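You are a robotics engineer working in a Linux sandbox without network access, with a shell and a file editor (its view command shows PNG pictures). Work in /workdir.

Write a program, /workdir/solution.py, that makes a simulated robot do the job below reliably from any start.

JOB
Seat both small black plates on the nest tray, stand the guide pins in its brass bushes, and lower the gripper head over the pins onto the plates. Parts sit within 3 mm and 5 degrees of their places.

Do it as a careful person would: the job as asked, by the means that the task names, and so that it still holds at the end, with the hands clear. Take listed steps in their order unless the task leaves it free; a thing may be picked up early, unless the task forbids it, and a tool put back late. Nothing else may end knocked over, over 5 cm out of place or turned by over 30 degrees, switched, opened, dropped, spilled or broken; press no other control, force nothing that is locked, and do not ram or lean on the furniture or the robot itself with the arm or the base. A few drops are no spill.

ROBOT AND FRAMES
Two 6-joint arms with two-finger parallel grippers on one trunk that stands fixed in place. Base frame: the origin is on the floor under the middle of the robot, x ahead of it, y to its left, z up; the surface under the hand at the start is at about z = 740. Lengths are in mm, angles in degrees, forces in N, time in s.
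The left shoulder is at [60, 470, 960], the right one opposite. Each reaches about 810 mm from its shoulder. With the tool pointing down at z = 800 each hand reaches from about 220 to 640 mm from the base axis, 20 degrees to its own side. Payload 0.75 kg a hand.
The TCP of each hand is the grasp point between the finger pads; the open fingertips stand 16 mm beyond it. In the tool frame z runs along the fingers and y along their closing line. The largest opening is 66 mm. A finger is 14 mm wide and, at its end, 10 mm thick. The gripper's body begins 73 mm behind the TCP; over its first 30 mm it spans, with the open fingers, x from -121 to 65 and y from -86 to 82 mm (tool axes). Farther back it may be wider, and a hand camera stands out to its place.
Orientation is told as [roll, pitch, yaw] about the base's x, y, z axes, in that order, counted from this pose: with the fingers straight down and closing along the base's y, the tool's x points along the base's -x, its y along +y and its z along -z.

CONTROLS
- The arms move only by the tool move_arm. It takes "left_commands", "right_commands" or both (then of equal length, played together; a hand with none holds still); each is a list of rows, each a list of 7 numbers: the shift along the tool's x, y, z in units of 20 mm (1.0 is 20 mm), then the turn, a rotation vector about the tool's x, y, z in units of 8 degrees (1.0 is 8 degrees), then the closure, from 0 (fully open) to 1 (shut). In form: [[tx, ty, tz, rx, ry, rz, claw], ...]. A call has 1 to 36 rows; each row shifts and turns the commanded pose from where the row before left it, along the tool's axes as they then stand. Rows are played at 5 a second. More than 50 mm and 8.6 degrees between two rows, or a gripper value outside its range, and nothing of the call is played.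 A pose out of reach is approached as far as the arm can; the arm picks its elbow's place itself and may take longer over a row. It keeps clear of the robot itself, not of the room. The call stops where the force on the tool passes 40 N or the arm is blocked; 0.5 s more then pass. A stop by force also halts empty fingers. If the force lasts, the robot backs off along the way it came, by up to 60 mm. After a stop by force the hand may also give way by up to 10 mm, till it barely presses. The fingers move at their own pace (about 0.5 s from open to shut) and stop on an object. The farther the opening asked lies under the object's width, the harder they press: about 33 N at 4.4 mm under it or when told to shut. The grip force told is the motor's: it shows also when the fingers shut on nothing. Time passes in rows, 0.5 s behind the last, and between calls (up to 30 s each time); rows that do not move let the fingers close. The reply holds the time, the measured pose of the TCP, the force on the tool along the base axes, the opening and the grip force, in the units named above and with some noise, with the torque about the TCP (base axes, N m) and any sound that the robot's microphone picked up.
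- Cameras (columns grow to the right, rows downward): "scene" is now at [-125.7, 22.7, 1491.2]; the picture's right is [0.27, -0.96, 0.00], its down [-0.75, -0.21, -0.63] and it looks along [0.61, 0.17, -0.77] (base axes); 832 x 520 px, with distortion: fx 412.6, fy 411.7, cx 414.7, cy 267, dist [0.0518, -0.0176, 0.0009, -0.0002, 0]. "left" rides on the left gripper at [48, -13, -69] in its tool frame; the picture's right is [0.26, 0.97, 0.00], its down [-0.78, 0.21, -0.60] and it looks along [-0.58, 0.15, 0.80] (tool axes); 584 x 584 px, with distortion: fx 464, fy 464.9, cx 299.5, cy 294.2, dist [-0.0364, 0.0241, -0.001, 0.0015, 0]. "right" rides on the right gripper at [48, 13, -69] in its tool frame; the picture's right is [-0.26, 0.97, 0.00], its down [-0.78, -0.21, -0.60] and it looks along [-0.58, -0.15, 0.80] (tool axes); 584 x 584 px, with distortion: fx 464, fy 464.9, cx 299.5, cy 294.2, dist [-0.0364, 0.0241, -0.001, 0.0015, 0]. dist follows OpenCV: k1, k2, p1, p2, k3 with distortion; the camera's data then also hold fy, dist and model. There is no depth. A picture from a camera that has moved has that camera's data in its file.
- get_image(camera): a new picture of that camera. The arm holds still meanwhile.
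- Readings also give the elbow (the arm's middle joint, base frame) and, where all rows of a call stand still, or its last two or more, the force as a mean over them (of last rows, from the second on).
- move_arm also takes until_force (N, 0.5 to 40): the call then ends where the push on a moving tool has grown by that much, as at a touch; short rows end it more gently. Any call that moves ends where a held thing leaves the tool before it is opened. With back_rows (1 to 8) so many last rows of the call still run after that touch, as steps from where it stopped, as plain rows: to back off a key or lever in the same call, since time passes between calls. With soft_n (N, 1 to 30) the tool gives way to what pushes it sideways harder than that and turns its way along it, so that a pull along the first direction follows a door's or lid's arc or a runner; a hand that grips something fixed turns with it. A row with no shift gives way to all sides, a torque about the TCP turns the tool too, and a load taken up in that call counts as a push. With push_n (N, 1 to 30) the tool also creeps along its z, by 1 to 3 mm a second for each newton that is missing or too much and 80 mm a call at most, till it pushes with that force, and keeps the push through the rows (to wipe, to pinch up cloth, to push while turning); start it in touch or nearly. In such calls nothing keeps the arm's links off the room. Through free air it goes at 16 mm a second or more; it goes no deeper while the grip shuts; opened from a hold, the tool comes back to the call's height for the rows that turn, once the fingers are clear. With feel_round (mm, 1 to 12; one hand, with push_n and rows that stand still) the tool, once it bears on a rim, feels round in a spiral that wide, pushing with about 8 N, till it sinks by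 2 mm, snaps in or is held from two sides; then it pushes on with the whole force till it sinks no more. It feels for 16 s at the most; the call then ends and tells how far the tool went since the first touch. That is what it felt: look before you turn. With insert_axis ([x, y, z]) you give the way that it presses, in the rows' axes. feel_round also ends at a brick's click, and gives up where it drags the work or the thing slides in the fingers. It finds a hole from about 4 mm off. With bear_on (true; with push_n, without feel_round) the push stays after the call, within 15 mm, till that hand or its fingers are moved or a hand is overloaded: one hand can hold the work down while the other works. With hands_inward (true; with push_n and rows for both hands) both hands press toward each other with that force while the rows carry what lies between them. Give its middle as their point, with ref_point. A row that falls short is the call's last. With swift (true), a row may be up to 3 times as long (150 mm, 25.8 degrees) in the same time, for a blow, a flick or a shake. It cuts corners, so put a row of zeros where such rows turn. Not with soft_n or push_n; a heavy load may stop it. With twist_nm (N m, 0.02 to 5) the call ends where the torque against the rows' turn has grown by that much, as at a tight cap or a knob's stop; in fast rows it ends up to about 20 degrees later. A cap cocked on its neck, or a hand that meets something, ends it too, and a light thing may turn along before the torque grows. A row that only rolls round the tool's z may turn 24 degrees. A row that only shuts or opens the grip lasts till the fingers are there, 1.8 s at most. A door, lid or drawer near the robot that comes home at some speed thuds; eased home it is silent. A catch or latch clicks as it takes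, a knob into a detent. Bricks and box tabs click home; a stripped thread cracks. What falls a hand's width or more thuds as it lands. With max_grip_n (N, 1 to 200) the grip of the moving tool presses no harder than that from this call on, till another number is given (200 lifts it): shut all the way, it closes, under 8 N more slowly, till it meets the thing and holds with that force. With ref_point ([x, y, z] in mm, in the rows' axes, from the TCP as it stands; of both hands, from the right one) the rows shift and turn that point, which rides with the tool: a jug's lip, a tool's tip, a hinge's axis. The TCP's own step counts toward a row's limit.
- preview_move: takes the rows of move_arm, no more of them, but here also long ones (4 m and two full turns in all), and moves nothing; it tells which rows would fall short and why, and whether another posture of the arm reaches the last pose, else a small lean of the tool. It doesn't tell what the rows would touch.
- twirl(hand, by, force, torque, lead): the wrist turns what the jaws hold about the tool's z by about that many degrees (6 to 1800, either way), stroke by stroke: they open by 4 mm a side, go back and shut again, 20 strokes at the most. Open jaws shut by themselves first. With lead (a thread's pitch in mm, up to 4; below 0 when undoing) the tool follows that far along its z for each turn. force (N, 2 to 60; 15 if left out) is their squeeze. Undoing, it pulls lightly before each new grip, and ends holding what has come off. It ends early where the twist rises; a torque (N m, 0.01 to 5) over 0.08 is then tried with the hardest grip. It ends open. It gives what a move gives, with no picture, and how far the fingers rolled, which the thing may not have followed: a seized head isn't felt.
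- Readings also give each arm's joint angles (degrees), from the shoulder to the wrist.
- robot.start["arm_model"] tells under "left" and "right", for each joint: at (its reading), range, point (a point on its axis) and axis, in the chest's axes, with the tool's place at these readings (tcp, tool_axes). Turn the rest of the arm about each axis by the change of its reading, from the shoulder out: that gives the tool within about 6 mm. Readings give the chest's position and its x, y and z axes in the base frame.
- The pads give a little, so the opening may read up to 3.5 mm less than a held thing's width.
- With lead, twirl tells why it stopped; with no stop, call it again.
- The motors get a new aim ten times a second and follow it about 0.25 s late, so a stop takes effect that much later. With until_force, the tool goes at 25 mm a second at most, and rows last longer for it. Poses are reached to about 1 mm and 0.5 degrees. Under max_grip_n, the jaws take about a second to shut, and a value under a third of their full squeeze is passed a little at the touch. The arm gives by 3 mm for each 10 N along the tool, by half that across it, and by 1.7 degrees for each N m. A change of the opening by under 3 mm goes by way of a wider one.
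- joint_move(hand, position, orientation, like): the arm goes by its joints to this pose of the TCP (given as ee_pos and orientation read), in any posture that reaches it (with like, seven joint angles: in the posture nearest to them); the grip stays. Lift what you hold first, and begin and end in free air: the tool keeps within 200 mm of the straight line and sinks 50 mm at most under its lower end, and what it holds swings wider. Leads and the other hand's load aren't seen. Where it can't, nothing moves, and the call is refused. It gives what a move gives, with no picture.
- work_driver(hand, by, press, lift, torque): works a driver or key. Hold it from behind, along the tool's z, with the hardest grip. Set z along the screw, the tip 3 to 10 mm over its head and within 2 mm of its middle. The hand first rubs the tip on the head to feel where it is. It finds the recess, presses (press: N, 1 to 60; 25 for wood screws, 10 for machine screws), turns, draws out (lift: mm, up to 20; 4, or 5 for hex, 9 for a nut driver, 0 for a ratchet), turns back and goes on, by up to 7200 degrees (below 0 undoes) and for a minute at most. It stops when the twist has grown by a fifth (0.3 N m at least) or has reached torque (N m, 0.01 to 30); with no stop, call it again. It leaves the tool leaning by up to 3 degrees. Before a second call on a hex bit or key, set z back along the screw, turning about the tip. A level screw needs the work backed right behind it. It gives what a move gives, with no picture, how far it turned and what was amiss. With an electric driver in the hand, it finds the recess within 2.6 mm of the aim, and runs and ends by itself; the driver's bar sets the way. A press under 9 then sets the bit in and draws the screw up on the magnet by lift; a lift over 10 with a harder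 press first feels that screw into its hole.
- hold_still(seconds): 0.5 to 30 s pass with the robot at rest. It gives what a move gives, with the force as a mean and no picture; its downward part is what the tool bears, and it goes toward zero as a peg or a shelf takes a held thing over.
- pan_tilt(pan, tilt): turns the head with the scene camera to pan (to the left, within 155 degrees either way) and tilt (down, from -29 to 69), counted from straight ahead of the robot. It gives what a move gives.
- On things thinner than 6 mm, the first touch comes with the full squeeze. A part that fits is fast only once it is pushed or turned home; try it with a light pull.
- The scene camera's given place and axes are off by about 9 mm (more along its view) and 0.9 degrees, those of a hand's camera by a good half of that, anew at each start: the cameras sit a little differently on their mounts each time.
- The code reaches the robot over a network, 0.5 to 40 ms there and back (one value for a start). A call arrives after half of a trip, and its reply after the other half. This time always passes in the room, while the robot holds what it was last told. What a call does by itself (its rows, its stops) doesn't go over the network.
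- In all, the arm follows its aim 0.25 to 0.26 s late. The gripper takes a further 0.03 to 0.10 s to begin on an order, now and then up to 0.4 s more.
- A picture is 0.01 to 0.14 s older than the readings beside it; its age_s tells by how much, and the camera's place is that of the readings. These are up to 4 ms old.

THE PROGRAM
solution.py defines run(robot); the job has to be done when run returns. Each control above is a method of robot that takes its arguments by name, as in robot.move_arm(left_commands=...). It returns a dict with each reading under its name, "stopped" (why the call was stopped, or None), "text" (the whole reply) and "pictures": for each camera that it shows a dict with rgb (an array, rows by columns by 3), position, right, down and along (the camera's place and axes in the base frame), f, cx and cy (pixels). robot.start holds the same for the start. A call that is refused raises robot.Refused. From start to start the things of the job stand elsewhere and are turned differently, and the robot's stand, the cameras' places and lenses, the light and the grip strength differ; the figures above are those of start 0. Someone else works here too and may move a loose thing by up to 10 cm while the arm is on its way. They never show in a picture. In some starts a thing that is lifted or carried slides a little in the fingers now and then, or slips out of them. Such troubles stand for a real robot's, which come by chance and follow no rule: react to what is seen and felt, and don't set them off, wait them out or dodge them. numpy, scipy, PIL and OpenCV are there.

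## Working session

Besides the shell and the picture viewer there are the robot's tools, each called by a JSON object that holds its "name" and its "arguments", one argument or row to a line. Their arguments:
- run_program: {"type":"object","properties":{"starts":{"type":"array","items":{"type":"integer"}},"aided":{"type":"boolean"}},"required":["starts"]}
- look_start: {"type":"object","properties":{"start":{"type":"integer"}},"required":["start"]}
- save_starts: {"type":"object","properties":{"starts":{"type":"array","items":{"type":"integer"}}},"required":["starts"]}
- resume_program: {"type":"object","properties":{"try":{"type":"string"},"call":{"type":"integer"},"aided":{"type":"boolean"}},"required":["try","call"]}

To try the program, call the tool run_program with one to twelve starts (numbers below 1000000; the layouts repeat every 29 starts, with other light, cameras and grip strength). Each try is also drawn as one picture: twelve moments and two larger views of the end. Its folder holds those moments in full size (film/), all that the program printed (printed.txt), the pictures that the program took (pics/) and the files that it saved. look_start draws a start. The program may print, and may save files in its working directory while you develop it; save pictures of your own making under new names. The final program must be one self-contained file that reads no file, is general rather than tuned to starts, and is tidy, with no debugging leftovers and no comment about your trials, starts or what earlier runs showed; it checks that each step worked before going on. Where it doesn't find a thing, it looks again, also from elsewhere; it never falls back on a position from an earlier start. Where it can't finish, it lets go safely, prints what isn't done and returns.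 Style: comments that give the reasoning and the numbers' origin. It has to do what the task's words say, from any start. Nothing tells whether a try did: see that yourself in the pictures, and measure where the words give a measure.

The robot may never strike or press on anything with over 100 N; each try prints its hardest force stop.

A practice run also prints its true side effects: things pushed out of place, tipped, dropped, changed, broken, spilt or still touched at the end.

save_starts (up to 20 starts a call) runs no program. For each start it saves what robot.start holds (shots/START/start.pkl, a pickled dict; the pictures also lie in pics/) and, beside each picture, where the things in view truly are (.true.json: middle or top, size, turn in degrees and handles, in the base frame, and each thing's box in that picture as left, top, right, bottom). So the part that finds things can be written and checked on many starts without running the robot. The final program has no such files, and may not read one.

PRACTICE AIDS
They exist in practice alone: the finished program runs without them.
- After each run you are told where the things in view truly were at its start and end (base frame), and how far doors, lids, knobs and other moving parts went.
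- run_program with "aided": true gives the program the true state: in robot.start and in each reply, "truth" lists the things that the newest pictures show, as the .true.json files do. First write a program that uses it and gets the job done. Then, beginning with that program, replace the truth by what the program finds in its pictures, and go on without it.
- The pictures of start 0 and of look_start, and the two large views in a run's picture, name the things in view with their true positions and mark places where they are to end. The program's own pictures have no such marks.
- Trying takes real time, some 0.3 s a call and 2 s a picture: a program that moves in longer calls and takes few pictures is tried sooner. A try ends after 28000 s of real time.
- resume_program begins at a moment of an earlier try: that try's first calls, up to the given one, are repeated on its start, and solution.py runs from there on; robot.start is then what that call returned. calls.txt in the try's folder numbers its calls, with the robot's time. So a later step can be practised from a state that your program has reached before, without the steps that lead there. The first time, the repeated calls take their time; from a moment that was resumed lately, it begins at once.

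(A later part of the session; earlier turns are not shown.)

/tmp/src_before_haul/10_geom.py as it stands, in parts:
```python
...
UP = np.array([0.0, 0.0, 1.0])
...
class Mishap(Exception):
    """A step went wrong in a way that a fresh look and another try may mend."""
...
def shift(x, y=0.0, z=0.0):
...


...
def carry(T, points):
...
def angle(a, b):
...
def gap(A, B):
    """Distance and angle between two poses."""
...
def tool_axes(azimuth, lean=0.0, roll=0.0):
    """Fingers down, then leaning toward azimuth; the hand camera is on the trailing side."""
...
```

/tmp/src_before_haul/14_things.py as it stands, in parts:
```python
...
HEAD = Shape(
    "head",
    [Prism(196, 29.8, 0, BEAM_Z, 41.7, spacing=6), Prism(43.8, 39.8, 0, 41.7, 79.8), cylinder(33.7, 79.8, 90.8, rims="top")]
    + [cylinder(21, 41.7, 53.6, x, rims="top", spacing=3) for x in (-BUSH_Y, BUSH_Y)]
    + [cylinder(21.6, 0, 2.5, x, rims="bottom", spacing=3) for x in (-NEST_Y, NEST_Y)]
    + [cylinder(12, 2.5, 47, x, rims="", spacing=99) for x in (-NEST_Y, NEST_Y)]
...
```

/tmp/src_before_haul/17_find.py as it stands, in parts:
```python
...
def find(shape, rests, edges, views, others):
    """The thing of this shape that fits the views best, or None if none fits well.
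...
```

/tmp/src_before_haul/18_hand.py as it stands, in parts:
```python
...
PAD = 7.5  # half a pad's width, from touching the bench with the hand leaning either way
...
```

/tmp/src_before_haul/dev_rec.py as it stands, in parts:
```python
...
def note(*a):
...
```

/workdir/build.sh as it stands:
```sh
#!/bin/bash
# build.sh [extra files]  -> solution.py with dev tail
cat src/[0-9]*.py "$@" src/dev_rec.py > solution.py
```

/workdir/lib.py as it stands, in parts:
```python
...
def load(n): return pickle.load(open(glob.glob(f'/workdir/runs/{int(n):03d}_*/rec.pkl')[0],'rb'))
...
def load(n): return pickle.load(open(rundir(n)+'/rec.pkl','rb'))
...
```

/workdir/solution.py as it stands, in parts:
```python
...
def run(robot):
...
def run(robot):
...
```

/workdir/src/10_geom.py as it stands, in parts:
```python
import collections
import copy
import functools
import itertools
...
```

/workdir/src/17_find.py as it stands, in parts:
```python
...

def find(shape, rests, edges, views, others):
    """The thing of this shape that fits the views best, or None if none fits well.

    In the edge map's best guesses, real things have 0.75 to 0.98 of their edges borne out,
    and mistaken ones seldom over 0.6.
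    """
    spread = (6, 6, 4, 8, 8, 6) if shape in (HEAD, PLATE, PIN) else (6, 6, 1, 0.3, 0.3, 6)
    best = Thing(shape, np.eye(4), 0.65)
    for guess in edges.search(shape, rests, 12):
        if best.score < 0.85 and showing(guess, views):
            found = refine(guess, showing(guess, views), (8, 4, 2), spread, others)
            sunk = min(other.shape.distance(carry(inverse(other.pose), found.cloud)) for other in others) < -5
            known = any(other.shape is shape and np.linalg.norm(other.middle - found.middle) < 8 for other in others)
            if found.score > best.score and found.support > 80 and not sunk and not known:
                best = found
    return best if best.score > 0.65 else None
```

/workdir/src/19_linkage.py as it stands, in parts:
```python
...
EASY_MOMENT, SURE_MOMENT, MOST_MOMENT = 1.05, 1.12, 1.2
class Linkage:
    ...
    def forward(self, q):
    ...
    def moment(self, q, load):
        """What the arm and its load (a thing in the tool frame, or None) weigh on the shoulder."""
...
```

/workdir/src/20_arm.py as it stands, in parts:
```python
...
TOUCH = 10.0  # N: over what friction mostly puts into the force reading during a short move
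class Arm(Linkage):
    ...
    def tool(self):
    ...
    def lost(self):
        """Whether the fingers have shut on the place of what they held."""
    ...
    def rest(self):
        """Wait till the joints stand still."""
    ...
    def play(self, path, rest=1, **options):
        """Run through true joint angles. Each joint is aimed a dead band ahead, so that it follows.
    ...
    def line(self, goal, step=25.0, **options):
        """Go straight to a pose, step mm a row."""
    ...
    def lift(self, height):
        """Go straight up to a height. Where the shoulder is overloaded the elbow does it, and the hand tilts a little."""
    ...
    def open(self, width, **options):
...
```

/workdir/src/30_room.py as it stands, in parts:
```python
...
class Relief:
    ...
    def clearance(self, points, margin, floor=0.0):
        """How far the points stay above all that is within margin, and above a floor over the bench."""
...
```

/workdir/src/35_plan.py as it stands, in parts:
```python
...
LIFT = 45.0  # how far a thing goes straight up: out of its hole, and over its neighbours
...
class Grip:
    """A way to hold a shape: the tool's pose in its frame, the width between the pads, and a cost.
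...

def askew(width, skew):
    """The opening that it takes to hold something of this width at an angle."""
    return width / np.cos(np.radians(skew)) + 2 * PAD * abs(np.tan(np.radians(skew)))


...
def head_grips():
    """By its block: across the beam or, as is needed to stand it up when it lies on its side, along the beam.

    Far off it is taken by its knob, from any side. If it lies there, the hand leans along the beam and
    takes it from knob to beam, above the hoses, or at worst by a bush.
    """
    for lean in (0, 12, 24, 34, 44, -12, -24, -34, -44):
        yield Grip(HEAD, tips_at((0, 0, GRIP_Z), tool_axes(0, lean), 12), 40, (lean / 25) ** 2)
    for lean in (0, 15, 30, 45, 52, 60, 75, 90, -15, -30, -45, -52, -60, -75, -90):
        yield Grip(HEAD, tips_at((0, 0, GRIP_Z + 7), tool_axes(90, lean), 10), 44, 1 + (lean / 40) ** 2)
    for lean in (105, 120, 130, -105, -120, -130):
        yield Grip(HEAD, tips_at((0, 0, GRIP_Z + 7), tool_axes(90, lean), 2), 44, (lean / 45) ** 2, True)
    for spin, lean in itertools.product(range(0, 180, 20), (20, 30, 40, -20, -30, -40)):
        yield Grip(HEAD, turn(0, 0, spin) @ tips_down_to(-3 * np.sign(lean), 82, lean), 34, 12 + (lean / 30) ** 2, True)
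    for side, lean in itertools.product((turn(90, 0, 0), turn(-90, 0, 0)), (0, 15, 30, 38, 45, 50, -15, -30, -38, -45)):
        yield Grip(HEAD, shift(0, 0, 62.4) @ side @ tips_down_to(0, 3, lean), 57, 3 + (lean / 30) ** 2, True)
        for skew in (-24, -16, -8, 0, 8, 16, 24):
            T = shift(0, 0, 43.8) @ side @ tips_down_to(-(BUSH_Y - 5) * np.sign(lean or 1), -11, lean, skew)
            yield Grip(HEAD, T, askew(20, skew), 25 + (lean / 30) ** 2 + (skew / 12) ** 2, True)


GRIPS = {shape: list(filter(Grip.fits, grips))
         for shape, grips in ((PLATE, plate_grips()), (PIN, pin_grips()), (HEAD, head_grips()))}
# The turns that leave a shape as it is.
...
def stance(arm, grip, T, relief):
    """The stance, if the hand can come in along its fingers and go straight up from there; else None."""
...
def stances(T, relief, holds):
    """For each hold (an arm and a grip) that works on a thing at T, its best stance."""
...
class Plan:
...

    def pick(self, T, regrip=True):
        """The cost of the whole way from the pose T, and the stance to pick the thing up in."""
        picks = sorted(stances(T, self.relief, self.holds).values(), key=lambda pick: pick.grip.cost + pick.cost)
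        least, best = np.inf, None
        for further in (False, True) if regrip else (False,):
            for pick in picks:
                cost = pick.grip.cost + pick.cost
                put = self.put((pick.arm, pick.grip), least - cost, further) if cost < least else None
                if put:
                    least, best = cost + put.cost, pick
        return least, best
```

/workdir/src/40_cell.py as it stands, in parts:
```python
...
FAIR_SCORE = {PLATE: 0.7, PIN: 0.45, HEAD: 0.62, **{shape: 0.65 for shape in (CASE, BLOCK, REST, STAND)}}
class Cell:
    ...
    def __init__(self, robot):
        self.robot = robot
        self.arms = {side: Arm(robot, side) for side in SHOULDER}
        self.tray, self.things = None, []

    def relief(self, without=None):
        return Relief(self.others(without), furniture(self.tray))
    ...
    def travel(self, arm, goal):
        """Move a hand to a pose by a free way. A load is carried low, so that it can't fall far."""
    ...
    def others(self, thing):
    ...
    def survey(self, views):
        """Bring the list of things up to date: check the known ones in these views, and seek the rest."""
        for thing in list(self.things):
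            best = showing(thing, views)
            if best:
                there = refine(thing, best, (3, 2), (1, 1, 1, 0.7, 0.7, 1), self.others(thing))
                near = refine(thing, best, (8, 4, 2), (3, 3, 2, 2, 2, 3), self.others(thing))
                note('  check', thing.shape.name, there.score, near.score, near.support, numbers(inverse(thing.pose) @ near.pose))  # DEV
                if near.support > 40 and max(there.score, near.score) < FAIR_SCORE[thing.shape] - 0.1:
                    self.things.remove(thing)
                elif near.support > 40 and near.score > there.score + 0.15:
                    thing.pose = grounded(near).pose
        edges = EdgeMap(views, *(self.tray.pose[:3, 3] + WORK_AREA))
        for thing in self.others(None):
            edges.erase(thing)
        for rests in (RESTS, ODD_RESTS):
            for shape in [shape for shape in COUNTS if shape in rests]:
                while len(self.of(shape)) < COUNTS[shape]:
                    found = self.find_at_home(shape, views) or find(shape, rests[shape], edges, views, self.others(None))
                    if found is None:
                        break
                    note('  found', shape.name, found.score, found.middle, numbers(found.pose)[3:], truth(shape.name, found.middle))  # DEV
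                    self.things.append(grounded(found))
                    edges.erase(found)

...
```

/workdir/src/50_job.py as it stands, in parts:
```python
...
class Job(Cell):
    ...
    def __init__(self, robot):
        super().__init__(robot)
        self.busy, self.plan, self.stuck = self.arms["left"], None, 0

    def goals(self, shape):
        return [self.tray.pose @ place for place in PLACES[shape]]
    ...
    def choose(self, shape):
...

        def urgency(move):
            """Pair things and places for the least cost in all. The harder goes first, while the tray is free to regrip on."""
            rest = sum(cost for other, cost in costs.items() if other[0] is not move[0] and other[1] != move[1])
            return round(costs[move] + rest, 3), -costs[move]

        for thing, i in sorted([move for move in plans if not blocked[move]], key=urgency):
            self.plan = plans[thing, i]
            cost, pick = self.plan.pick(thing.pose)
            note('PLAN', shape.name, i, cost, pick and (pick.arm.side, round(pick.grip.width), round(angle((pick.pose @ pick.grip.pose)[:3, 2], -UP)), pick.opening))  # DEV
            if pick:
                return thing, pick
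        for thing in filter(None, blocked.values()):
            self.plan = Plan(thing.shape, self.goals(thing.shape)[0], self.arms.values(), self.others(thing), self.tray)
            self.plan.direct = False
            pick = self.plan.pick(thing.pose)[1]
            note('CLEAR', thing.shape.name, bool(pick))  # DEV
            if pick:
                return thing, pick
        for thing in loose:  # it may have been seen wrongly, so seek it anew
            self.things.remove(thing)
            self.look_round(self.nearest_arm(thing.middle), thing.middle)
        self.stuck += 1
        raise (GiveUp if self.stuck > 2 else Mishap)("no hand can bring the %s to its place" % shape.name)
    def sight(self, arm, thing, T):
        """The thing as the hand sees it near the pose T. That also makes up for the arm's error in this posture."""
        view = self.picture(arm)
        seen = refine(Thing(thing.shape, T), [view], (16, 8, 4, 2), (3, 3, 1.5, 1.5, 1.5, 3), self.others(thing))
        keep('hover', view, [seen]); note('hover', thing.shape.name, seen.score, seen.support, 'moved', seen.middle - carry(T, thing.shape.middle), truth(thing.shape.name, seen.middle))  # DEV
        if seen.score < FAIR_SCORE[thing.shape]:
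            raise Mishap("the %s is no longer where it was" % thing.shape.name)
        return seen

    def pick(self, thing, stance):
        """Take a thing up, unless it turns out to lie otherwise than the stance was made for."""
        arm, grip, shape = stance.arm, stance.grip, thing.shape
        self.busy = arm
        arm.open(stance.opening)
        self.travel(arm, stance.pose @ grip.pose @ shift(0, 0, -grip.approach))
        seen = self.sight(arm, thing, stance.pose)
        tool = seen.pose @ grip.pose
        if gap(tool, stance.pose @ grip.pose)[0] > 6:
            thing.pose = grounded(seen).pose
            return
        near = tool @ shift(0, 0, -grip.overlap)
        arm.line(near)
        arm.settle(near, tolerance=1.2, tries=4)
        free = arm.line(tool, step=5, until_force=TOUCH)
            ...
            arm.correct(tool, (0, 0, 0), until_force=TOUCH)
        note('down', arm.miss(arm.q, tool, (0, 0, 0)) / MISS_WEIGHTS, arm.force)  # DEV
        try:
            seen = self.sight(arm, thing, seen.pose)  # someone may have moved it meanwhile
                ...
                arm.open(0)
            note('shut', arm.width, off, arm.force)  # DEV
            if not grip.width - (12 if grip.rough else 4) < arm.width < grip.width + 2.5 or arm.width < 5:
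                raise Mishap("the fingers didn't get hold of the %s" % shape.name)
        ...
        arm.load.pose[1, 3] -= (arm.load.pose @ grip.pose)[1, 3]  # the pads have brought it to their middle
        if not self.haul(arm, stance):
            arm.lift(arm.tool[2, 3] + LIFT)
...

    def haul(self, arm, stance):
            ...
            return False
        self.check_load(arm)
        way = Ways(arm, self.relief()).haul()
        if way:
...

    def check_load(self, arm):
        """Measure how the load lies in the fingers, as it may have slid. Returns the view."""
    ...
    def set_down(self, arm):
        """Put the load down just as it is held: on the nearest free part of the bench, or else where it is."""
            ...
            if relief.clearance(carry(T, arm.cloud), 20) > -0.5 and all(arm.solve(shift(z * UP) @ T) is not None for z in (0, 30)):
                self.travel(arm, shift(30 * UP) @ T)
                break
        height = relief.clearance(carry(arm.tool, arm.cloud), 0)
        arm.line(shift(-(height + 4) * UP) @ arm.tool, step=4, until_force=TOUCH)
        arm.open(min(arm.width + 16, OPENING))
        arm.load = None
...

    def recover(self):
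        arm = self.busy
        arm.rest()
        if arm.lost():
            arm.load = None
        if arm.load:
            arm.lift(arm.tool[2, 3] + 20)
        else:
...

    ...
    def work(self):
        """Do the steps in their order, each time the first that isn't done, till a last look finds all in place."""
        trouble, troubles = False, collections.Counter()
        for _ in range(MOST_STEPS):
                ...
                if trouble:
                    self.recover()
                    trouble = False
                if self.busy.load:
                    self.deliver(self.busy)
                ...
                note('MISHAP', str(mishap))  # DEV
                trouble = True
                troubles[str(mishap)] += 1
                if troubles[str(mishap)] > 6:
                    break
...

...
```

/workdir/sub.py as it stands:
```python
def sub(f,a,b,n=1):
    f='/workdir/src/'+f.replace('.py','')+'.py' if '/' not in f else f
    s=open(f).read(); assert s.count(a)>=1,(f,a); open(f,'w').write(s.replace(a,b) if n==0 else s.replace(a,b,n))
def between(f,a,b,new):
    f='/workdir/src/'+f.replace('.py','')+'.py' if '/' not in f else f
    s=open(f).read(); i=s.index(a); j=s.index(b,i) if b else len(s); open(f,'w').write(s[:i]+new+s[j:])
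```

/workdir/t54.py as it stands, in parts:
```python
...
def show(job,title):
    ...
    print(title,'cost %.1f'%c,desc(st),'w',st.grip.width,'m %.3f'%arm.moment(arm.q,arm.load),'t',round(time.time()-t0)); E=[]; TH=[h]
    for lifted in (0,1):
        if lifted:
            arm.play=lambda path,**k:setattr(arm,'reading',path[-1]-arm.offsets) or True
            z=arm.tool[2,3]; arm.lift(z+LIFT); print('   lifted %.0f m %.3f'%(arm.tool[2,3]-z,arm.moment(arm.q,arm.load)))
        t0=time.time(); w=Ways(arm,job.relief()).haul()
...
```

```bash
cd /workdir && cat > /tmp/e.py <<'EOF'
from sub import *
sub('35_plan','''def askew(width, skew):
    """The opening that it takes to hold something of this width at an angle."""
    return width / np.cos(np.radians(skew)) + 2 * PAD * abs(np.tan(np.radians(skew)))''','''def askew(width, skew, overlap=2 * PAD):
    """The opening that it takes to hold something of this width at an angle, where the pads overlap it by so much."""
    return width / np.cos(np.radians(skew)) + overlap * abs(np.tan(np.radians(skew)))''')
sub('35_plan','''takes it from knob to beam, above the hoses, or at worst by a bush.''','''takes it from knob to beam, above the hoses, or at worst by a bush or by the beam's edge.''')
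sub('35_plan','''            yield Grip(HEAD, T, askew(20, skew), 25 + (lean / 30) ** 2 + (skew / 12) ** 2, True)
''','''            yield Grip(HEAD, T, askew(20, skew), 25 + (lean / 30) ** 2 + (skew / 12) ** 2, True)
        for skew, height in itertools.product((-32, -24, -16, 16, 24, 32), (14, 17)):
            T = shift(0, 0, 37.8) @ side @ shift(-60 * np.sign(lean or 1), 0, height) @ tool_axes(skew, lean)
            yield Grip(HEAD, T, askew(8, skew, 34), 20 + height + (lean / 30) ** 2 + (skew / 12) ** 2, True)
''')
sub('50_job','''            if not grip.width - (12 if grip.rough else 4) < arm.width < grip.width + 2.5 or arm.width < 5:''','''            if not (5 if grip.rough else grip.width - 4) < arm.width < grip.width + 2.5:''')
EOF
PYTHONPATH=. python /tmp/e.py && python t54.py w9 28.10 && ./build.sh
```

```text
{'plate': 377, 'pin': 29, 'head': 331}
w9 cost 65.0 l g39.6 lean38 c12.1 w 23.894865528538606 m 1.327 t 7
   none 0.2
   lifted 45 m 1.339
   none 0.2
28.10 cost 41.0 l g25.2 lean14 c3.7 w 20.0 m 1.254 t 8
   none 0.2
   lifted 45 m 1.268
   none 0.2
```

```bash
cd /workdir && cat > /tmp/e.py <<'EOF'
from sub import *
between('50_job','''        if not self.haul(arm, stance):''','''        self.check_load(arm)
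        way = Ways''','''        height = arm.tool[2, 3]
        note('moment', '%.3f' % arm.moment(arm.q, arm.load))  # DEV
        if arm.moment(arm.q, arm.load) > SURE_MOMENT + 0.03:
            for up in (0, LIFT, 1.6 * LIFT):
                arm.lift(height + up)
                if self.haul(arm, stance):
                    return
        arm.lift(height + LIFT)

    def haul(self, arm, stance):
        """Draw a load that is too far out for the shoulder in along the bench, and let go. Returns whether there was a way."""
''')
sub('/workdir/t54.py','for lifted in (0,1):','for lifted in (0,1,.6):')
sub('/workdir/t54.py','arm.lift(z+LIFT)','arm.lift(z+LIFT*lifted)')
EOF
PYTHONPATH=. python /tmp/e.py && python t54.py w9 28.10 24.8 && ./build.sh
```

```text
{'plate': 377, 'pin': 29, 'head': 331}
w9 cost 65.0 l g39.6 lean38 c12.1 w 23.894865528538606 m 1.327 t 9
   none 0.2
   lifted 45 m 1.339
   none 0.2
   lifted 27 m 1.343
   haul 12.0 [-87.68  20.3    0.  ] m 1.175 0.4
   then 14.1 ('r g2.7 lean37 c3.4', '1.240')
28.10 cost 41.0 l g25.2 lean14 c3.7 w 20.0 m 1.254 t 7
   none 0.2
   lifted 45 m 1.268
   none 0.2
   lifted 27 m 1.273
   none 0.2
24.8 cost 7.0 l g1.6 lean29 c5.4 w 44 m 1.285 t 0
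   none 0.2
   lifted 45 m 1.294
   none 0.2
   lifted 27 m 1.297
   none 0.2
```

View /workdir/v/a.png

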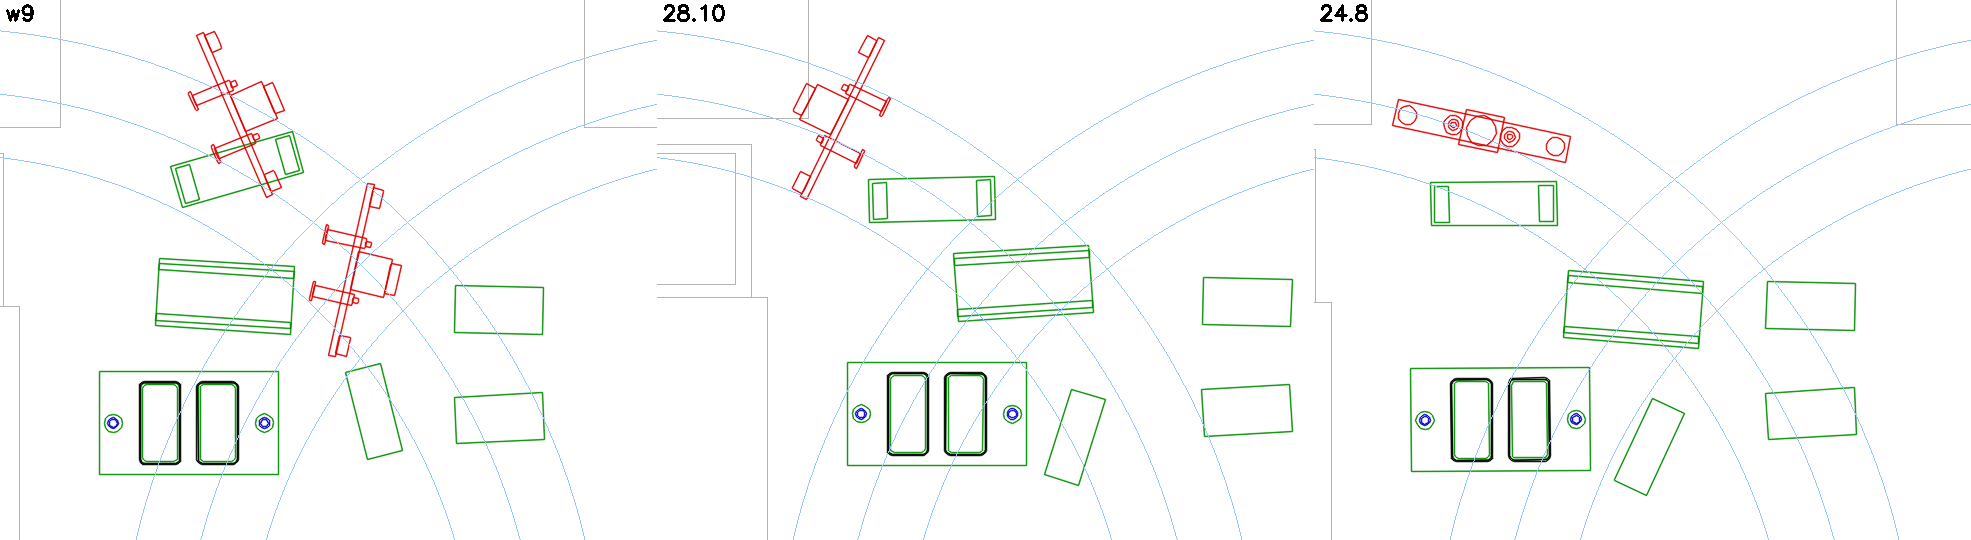

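```bash
cd /workdir && cat > /tmp/e.py <<'EOF'
from sub import *
sub('10_geom','import collections\n','import collections\nimport contextlib\n')
sub('50_job','''                self.travel(arm, shift(30 * UP) @ T)
                break
        height = relief.clearance(carry(arm.tool, arm.cloud), 0)
        arm.line(shift(-(height + 4) * UP) @ arm.tool, step=4, until_force=TOUCH)
''','''                with contextlib.suppress(Mishap):
                    self.travel(arm, shift(30 * UP) @ T)
                break
        path = [arm.q]  # the shoulder alone can lower the hand from any posture
        while relief.clearance(carry(arm.forward(path[-1]), arm.cloud), 0) > -3 and len(path) < 100:
            path.append(path[-1] + (0, 0.4, 0, 0, -0.4, 0))
        arm.play(path, until_force=TOUCH)
''')
sub('50_job','''    def recover(self):
        arm = self.busy
        arm.rest()
        if arm.lost():
            arm.load = None
        if arm.load:
''','''    def recover(self, again):
        """Get clear after a mishap and look at what it has done. If it has happened again, begin with a new grip."""
        arm = self.busy
        arm.rest()
        if arm.lost():
            arm.load = None
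        if arm.load and again:
            self.set_down(arm)
        if arm.load:
''')
sub('50_job','''        trouble, troubles = False, collections.Counter()''','''        trouble, troubles = None, collections.Counter()''')
sub('50_job','''                    self.recover()
                    trouble = False
''','''                    self.recover(troubles[trouble] % 2 == 0)
                    trouble = None
''')
sub('50_job','''                trouble = True
                troubles[str(mishap)] += 1
                if troubles[str(mishap)] > 6:''','''                trouble = str(mishap)
                troubles[trouble] += 1
                self.shunned += self.tried[-1:]
                if troubles[trouble] > 6:''')
sub('50_job','''        self.busy, self.plan, self.stuck = self.arms["left"], None, 0
''','''        self.busy, self.plan, self.stuck = self.arms["left"], None, 0
        self.tried, self.shunned = [], []  # tool poses of all picks so far, and of those that led to trouble
''')
sub('50_job','''        self.busy = arm
        arm.open(stance.opening)
''','''        self.busy = arm
        self.tried.append(stance.pose @ grip.pose)
        arm.open(stance.opening)
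''')
sub('50_job','self.plan.pick(thing.pose)\n','self.plan.pick(thing.pose, self.shunned)\n')
sub('50_job','self.plan.pick(thing.pose)[1]','self.plan.pick(thing.pose, self.shunned)[1]')
sub('35_plan','''    def pick(self, T, regrip=True):
        """The cost of the whole way from the pose T, and the stance to pick the thing up in."""
        picks = sorted(stances(T, self.relief, self.holds).values(), key=lambda pick: pick.grip.cost + pick.cost)
''','''    def pick(self, T, shunned=(), regrip=True):
        """The cost of the whole way from the pose T, and the stance to pick the thing up in, if it can be unlike the shunned."""
        picks = list(stances(T, self.relief, self.holds).values())
        for pick in picks:
            pick.cost += 3 * sum(max(gap(pick.pose @ pick.grip.pose, tool)) < 20 for tool in shunned)
        picks.sort(key=lambda pick: pick.grip.cost + pick.cost)
''')
sub('50_job','''        if seen.score < FAIR_SCORE[thing.shape]:
            raise Mishap("the %s is no longer where it was" % thing.shape.name)
''','''        if seen.score < FAIR_SCORE[thing.shape]:
            self.things.remove(thing)
            self.doubted.append(thing)
            raise Mishap("the %s is no longer where it was" % thing.shape.name)
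''')
sub('40_cell','''        self.tray, self.things = None, []
''','''        self.tray, self.things = None, []
        self.doubted = []  # things that weren't there when a hand came close
''')
sub('40_cell','''find(shape, rests[shape], edges, views, self.others(None))''','''find(shape, rests[shape], edges, views, self.others(None), self.doubted)''')
sub('17_find','def find(shape, rests, edges, views, others):','def find(shape, rests, edges, views, others, doubted):')
sub('17_find','''    and mistaken ones seldom over 0.6.
''','''    and mistaken ones seldom over 0.6. Where a mistake was made before, it takes more.
''')
sub('17_find','''            known = any(other.shape is shape and np.linalg.norm(other.middle - found.middle) < 8 for other in others)
''','''            known = any(other.shape is shape and np.linalg.norm(other.middle - found.middle) < 8
                        for other in others + doubted * (found.score < 0.8))
''')
EOF
PYTHONPATH=. python /tmp/e.py && ./build.sh && python -c "import solution"
```

```text
(no output)
```

{"name": "run_program", "arguments": {
  "starts": [9,18,19,13],
  "aided": true
}}

```text
start 9: the program ran to its end; ended at 177 s after 74 calls; force stops 0; side effects: none; picture: runs/029_start9/film.png
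truly, at the start (base frame, mm): small black plate middle [509.0, 189.0, 760.0], turned -94.0 degrees; guide pin middle [353.0, -22.0, 792.0], turned -76.0 degrees; small black plate middle [520.0, 80.0, 755.0], turned -171.0 degrees; guide pin middle [402.0, -10.0, 792.0], turned -76.0 degrees; gripper head middle [710.0, 132.0, 760.0], turned -157.0 degrees; nest tray middle [365.0, 190.0, 757.0], turned -90.0 degrees; pin block middle [378.0, -16.0, 752.0], turned -76.0 degrees; blue plug middle [374.0, 401.0, 746.0], turned -90.0 degrees; yellow plug middle [306.0, 401.0, 746.0], turned -90.0 degrees; red plug middle [442.0, 401.0, 746.0], turned -90.0 degrees; case middle [370.0, -155.0, 748.0], turned -87.0 degrees; ribbed rest middle [506.0, 150.0, 748.0], turned -94.0 degrees; yellow plug middle [340.0, 491.0, 746.0], turned -90.0 degrees; blue plug middle [408.0, 491.0, 746.0], turned -90.0 degrees; case middle [490.0, -155.0, 748.0], turned -92.0 degrees; red plug middle [476.0, 491.0, 746.0], turned -90.0 degrees
truly, at the end (base frame, mm): small black plate middle [509.0, 189.0, 760.0], turned -94.0 degrees; guide pin middle [353.0, -22.0, 792.0], turned -76.0 degrees; small black plate middle [520.0, 80.0, 755.0], turned -171.0 degrees; guide pin middle [402.0, -10.0, 792.0], turned -76.0 degrees; gripper head middle [710.0, 132.0, 760.0], turned -157.0 degrees; pin block middle [378.0, -16.0, 752.0], turned -76.0 degrees; yellow plug middle [340.0, 491.0, 746.0], turned -90.0 degrees; case middle [370.0, -155.0, 748.0], turned -87.0 degrees; blue plug middle [408.0, 491.0, 746.0], turned -90.0 degrees; yellow plug middle [306.0, 401.0, 746.0], turned -90.0 degrees; blue plug middle [374.0, 401.0, 746.0], turned -90.0 degrees; red plug middle [476.0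, 491.0, 746.0], turned -90.0 degrees; case middle [490.0, -155.0, 748.0], turned -92.0 degrees; red plug middle [442.0, 401.0, 746.0], turned -90.0 degrees; brown mailer left inner wall middle [403.0, -289.0, 741.0], turned to -0.0 degrees (shut 90.0, open 0.0); valve panel middle [585.0, 590.0, 763.0], turned -90.0 degrees
truly, parts that move: brown mailer right front ear turns from 90 (shut) to 0 (open) degrees: -0 at the start, -0 to -0 on the way, -0 at the end; brown mailer front wall turns from 90 (shut) to 0 (open) degrees: 0 at the start, 0 to 0 on the way, 0 at the end; brown mailer right outer wall turns from 90 (shut) to 0 (open) degrees: -0 at the start, -0 to -0 on the way, -0 at the end; brown mailer right wall top turns from 90 (shut) to 0 (open) degrees: -0 at the start, -0 to -0 on the way, -0 at the end; brown mailer right inner wall turns from 90 (shut) to 0 (open) degrees: -0 at the start, -0 to -0 on the way, -0 at the end; brown mailer right back ear turns from 90 (shut) to 0 (open) degrees: 0 at the start, 0 to 0 on the way, 0 at the end; brown mailer left front ear turns from 90 (shut) to 0 (open) degrees: -0 at the start, -0 to -0 on the way, -0 at the end; brown mailer back wall turns from 90 (shut) to 0 (open) degrees: -0 at the start, -0 to -0 on the way, -0 at the end
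CRASH ted * (found.score < 0.8))
                          ~~~~~~~~^~~~~~~~~~~~~~~~~~~~~
TypeError: can't multiply sequence by non-int of type 'numpy.bool'

calls 75 pics 22 cpu 49

start 18: the program ran to its end; ended at 177 s after 72 calls; force stops 0; side effects: none; picture: runs/029_start18/film.png
truly, at the start (base frame, mm): small black plate middle [446.0, -12.0, 759.0], turned 142.0 degrees; guide pin middle [293.0, -44.0, 792.0], turned -59.0 degrees; small black plate middle [425.0, -120.0, 744.0], turned -91.0 degrees; guide pin middle [336.0, -19.0, 792.0], turned -59.0 degrees; gripper head middle [664.0, 124.0, 785.0], turned 86.0 degrees; case middle [320.0, -205.0, 748.0], turned -87.0 degrees; pin block middle [315.0, -31.0, 752.0], turned -59.0 degrees; case middle [419.0, -202.0, 748.0], turned -85.0 degrees; nest tray middle [315.0, 140.0, 757.0], turned -90.0 degrees; brown mailer left inner wall middle [353.0, -339.0, 741.0], turned to -0.0 degrees (shut 90.0, open 0.0); ribbed rest middle [463.0, 24.0, 748.0], turned -91.0 degrees; brown mailer left wall top middle [353.0, -370.0, 741.0], turned to -0.0 degrees (shut 90.0, open 0.0); blue plug middle [324.0, 351.0, 746.0], turned -90.0 degrees; yellow plug middle [256.0, 351.0, 746.0], turned -90.0 degrees; red plug middle [392.0, 351.0, 746.0], turned -90.0 degrees; brown mailer left outer wall middle [353.0, -402.0, 741.0], turned to -0.0 degrees (shut 90.0, open 0.0)
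truly, at the end (base frame, mm): small black plate middle [446.0, -12.0, 759.0], turned 142.0 degrees; guide pin middle [293.0, -44.0, 792.0], turned -59.0 degrees; small black plate middle [425.0, -120.0, 744.0], turned -91.0 degrees; guide pin middle [336.0, -19.0, 792.0], turned -59.0 degrees; gripper head middle [664.0, 124.0, 785.0], turned 86.0 degrees; case middle [320.0, -205.0, 748.0], turned -87.0 degrees; yellow plug middle [290.0, 441.0, 746.0], turned -90.0 degrees; blue plug middle [358.0, 441.0, 746.0], turned -90.0 degrees; pin block middle [315.0, -31.0, 752.0], turned -59.0 degrees; red plug middle [426.0, 441.0, 746.0], turned -90.0 degrees; case middle [419.0, -202.0, 748.0], turned -85.0 degrees; blue plug middle [324.0, 351.0, 746.0], turned -90.0 degrees; yellow plug middle [256.0, 351.0, 746.0], turned -90.0 degrees; red plug middle [392.0, 351.0, 746.0], turned -90.0 degrees; valve panel middle [535.0, 540.0, 763.0], turned -90.0 degrees; brown mailer left inner wall middle [353.0, -339.0, 741.0], turned to -0.0 degrees (shut 90.0, open 0.0)
truly, parts that move: brown mailer left inner wall turns from 90 (shut) to 0 (open) degrees: -0 at the start, -0 to -0 on the way, -0 at the end; brown mailer left wall top turns from 90 (shut) to 0 (open) degrees: -0 at the start, -0 to -0 on the way, -0 at the end; brown mailer left outer wall turns from 90 (shut) to 0 (open) degrees: -0 at the start, -0 to -0 on the way, -0 at the end; brown mailer front wall turns from 90 (shut) to 0 (open) degrees: 0 at the start, 0 to 0 on the way, 0 at the end; brown mailer back wall turns from 90 (shut) to 0 (open) degrees: -0 at the start, -0 to -0 on the way, -0 at the end; brown mailer right front ear turns from 90 (shut) to 0 (open) degrees: -0 at the start,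 -0 to -0 on the way, -0 at the end; brown mailer right outer wall turns from 90 (shut) to 0 (open) degrees: -0 at the start, -0 to -0 on the way, -0 at the end; brown mailer left front ear turns from 90 (shut) to 0 (open) degrees: -0 at the start, -0 to -0 on the way, -0 at the end
CRASH ted * (found.score < 0.8))
                          ~~~~~~~~^~~~~~~~~~~~~~~~~~~~~
TypeError: can't multiply sequence by non-int of type 'numpy.bool'

calls 73 pics 22 cpu 49

start 19: the program ran to its end; ended at 174 s after 72 calls; force stops 0; side effects: none; picture: runs/029_start19/film.png
truly, at the start (base frame, mm): small black plate middle [502.0, 93.0, 744.0], turned -43.0 degrees; guide pin middle [323.0, -102.0, 792.0], turned -83.0 degrees; small black plate middle [493.0, -210.0, 752.0], turned 50.0 degrees; guide pin middle [373.0, -96.0, 792.0], turned -83.0 degrees; gripper head middle [620.0, -69.0, 785.0], turned -111.0 degrees; nest tray middle [365.0, 90.0, 757.0], turned -90.0 degrees; pin block middle [348.0, -99.0, 752.0], turned -83.0 degrees; case middle [370.0, -255.0, 748.0], turned -87.0 degrees; yellow plug middle [306.0, 301.0, 746.0], turned -90.0 degrees; blue plug middle [374.0, 301.0, 746.0], turned -90.0 degrees; ribbed rest middle [505.0, -35.0, 748.0], turned -90.0 degrees; red plug middle [442.0, 301.0, 746.0], turned -90.0 degrees; parking stand middle [605.0, 95.0, 761.0], turned -90.0 degrees; case middle [476.0, -288.0, 748.0], turned -97.0 degrees; yellow plug middle [340.0, 391.0, 746.0], turned -90.0 degrees; brown mailer left inner wall middle [403.0, -389.0, 741.0], turned to -0.0 degrees (shut 90.0, open 0.0)
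truly, at the end (base frame, mm): small black plate middle [502.0, 93.0, 744.0], turned -43.0 degrees; guide pin middle [323.0, -102.0, 792.0], turned -83.0 degrees; small black plate middle [493.0, -210.0, 752.0], turned 50.0 degrees; guide pin middle [373.0, -96.0, 792.0], turned -83.0 degrees; gripper head middle [620.0, -69.0, 785.0], turned -111.0 degrees; pin block middle [348.0, -99.0, 752.0], turned -83.0 degrees; case middle [370.0, -255.0, 748.0], turned -87.0 degrees; yellow plug middle [340.0, 391.0, 746.0], turned -90.0 degrees; blue plug middle [408.0, 391.0, 746.0], turned -90.0 degrees; case middle [476.0, -288.0, 748.0], turned -97.0 degrees; red plug middle [476.0, 391.0, 746.0], turned -90.0 degrees; ribbed rest middle [505.0, -35.0, 748.0], turned -90.0 degrees; brown mailer left inner wall middle [403.0, -389.0, 741.0], turned to -0.0 degrees (shut 90.0, open 0.0); yellow plug middle [306.0, 301.0, 746.0], turned -90.0 degrees; blue plug middle [374.0, 301.0, 746.0], turned -90.0 degrees; valve panel middle [585.0, 490.0, 763.0], turned -90.0 degrees
truly, parts that move: brown mailer left inner wall turns from 90 (shut) to 0 (open) degrees: -0 at the start, -0 to -0 on the way, -0 at the end; brown mailer front wall turns from 90 (shut) to 0 (open) degrees: 0 at the start, 0 to 0 on the way, 0 at the end; brown mailer left front ear turns from 90 (shut) to 0 (open) degrees: -0 at the start, -0 to -0 on the way, -0 at the end; brown mailer left outer wall turns from 90 (shut) to 0 (open) degrees: -0 at the start, -0 to -0 on the way, -0 at the end; brown mailer left wall top turns from 90 (shut) to 0 (open) degrees: -0 at the start, -0 to -0 on the way, -0 at the end; brown mailer right front ear turns from 90 (shut) to 0 (open) degrees: -0 at the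 start, -0 to -0 on the way, -0 at the end; brown mailer left back ear turns from 90 (shut) to 0 (open) degrees: 0 at the start, 0 to 0 on the way, 0 at the end; brown mailer back wall turns from 90 (shut) to 0 (open) degrees: -0 at the start, -0 to -0 on the way, -0 at the end
CRASH ted * (found.score < 0.8))
                          ~~~~~~~~^~~~~~~~~~~~~~~~~~~~~
TypeError: can't multiply sequence by non-int of type 'numpy.bool'

calls 73 pics 22 cpu 50

start 13: the program ran to its end; ended at 176 s after 73 calls; force stops 0; side effects: none; picture: runs/029_start13/film.png
truly, at the start (base frame, mm): small black plate middle [444.0, 85.0, 752.0], turned 83.0 degrees; guide pin middle [279.0, -41.0, 792.0], turned -81.0 degrees; small black plate middle [525.0, -57.0, 752.0], turned 156.0 degrees; guide pin middle [328.0, -33.0, 792.0], turned -81.0 degrees; gripper head middle [638.0, 135.0, 789.0], turned -29.0 degrees; pin block middle [304.0, -37.0, 752.0], turned -81.0 degrees; case middle [320.0, -205.0, 748.0], turned -87.0 degrees; nest tray middle [315.0, 140.0, 757.0], turned -90.0 degrees; case middle [440.0, -205.0, 748.0], turned -92.0 degrees; ribbed rest middle [456.0, -11.0, 748.0], turned -82.0 degrees; brown mailer left inner wall middle [353.0, -339.0, 741.0], turned to -0.0 degrees (shut 90.0, open 0.0); blue plug middle [324.0, 351.0, 746.0], turned -90.0 degrees; yellow plug middle [256.0, 351.0, 746.0], turned -90.0 degrees; red plug middle [392.0, 351.0, 746.0], turned -90.0 degrees; brown mailer left wall top middle [353.0, -370.0, 741.0], turned to -0.0 degrees (shut 90.0, open 0.0); parking stand middle [564.0, 117.0, 761.0], turned -107.0 degrees
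truly, at the end (base frame, mm): small black plate middle [444.0, 85.0, 752.0], turned 83.0 degrees; guide pin middle [279.0, -41.0, 792.0], turned -81.0 degrees; small black plate middle [525.0, -57.0, 752.0], turned 156.0 degrees; guide pin middle [328.0, -33.0, 792.0], turned -81.0 degrees; gripper head middle [638.0, 135.0, 789.0], turned -29.0 degrees; blue plug middle [358.0, 441.0, 746.0], turned -90.0 degrees; yellow plug middle [290.0, 441.0, 746.0], turned -90.0 degrees; pin block middle [304.0, -37.0, 752.0], turned -81.0 degrees; case middle [320.0, -205.0, 748.0], turned -87.0 degrees; red plug middle [426.0, 441.0, 746.0], turned -90.0 degrees; blue plug middle [324.0, 351.0, 746.0], turned -90.0 degrees; red plug middle [392.0, 351.0, 746.0], turned -90.0 degrees; yellow plug middle [256.0, 351.0, 746.0], turned -90.0 degrees; valve panel middle [535.0, 540.0, 763.0], turned -90.0 degrees; case middle [440.0, -205.0, 748.0], turned -92.0 degrees; ribbed rest middle [456.0, -11.0, 748.0], turned -82.0 degrees
truly, parts that move: brown mailer left inner wall turns from 90 (shut) to 0 (open) degrees: -0 at the start, -0 to -0 on the way, -0 at the end; brown mailer left wall top turns from 90 (shut) to 0 (open) degrees: -0 at the start, -0 to -0 on the way, -0 at the end; brown mailer front wall turns from 90 (shut) to 0 (open) degrees: 0 at the start, 0 to 0 on the way, 0 at the end; brown mailer back wall turns from 90 (shut) to 0 (open) degrees: -0 at the start, -0 to -0 on the way, -0 at the end; brown mailer right front ear turns from 90 (shut) to 0 (open) degrees: -0 at the start, -0 to -0 on the way, -0 at the end; brown mailer right outer wall turns from 90 (shut) to 0 (open) degrees: -0 at the start, -0 to -0 on the way, -0 at the end; brown mailer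 left front ear turns from 90 (shut) to 0 (open) degrees: -0 at the start, -0 to -0 on the way, -0 at the end; brown mailer left outer wall turns from 90 (shut) to 0 (open) degrees: -0 at the start, -0 to -0 on the way, -0 at the end
CRASH ted * (found.score < 0.8))
                          ~~~~~~~~^~~~~~~~~~~~~~~~~~~~~
TypeError: can't multiply sequence by non-int of type 'numpy.bool'

calls 74 pics 22 cpu 50
```

```bash
cd /workdir && cat > /tmp/e.py <<'EOF'
from sub import *
sub('17_find','others + doubted * (found.score < 0.8))','others + (doubted if found.score < 0.8 else []))')
EOF
PYTHONPATH=. python /tmp/e.py && ./build.sh && cat > smoke.py <<'EOF'
# replay a recorded run against the present code till the calls differ
from lib import *
class End(BaseException): pass
class Replay:
    class Refused(Exception): pass
    def __init__(s,L): s.L=L; s.i=0; s.start=L[0][2]; s.skip=0
    def __getattr__(s,n):
        def f(**k):
            if n=='hold_still' and s.L[s.i+1][0]!=n: return [r for _,_,r in s.L[:s.i+1] if 'left_ee_pos' in r and _!='get_image'][-1]
            while s.i+1<len(s.L) and s.L[s.i+1][0]!=n and s.L[s.i+1][0]!='get_image': s.i+=1; s.skip+=1
            if s.i+1>=len(s.L): raise End('end')
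            if s.L[s.i+1][0]!=n: s.skip+=1; return [r for _,_,r in s.L[:s.i+1] if 'left_ee_pos' in r and _!='get_image'][-1] if s.skip<60 else (_ for _ in ()).throw(End('diverged'))
            s.i+=1; return s.L[s.i][2]
        return f
r=Replay(load(sys.argv[1]))
try: run(r)
except End as e: print(e)
print('reached call',r.i,'of',len(r.L),'skips',r.skip)
EOF
time python smoke.py 27.22; python -m pyflakes solution.py 2>&1 | head
```

```text
Trouble: the head isn't where it was put.
python3.13: No module named pyflakesTraceback (most recent call last):
  File "/workdir/smoke.py", line 16, in <module>
    try: run(r)
         ~~~^^^
  File "/workdir/src/50_job.py", line 344, in run
    job.work()
    ~~~~~~~~^^
  File "/workdir/src/50_job.py", line 313, in work
    self.pick(*self.choose(self.undone()[0]))
    ~~~~~~~~~^^^^^^^^^^^^^^^^^^^^^^^^^^^^^^^^
  File "/workdir/src/50_job.py", line 117, in pick
    seen = self.sight(arm, thing, stance.pose)
  File "/workdir/src/50_job.py", line 101, in sight
    view = self.picture(arm)
  File "/workdir/src/40_cell.py", line 36, in picture
    arm.rest()
    ~~~~~~~~^^
  File "/workdir/src/20_arm.py", line 62, in rest
    self.take(self.robot.hold_still(seconds=0.5))
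              ~~~~~~~~~~~~~~~~~~~~~^^^^^^^^^^^^^
  File "/workdir/smoke.py", line 9, in f
    if n=='hold_still' and s.L[s.i+1][0]!=n: return [r for _,_,r in s.L[:s.i+1] if 'left_ee_pos' in r and _!='get_image'][-1]
                           ~~~^^^^^^^
IndexError: list index out of range

real	2m10.268s
user	2m12.441s
sys	0m2.545s
```

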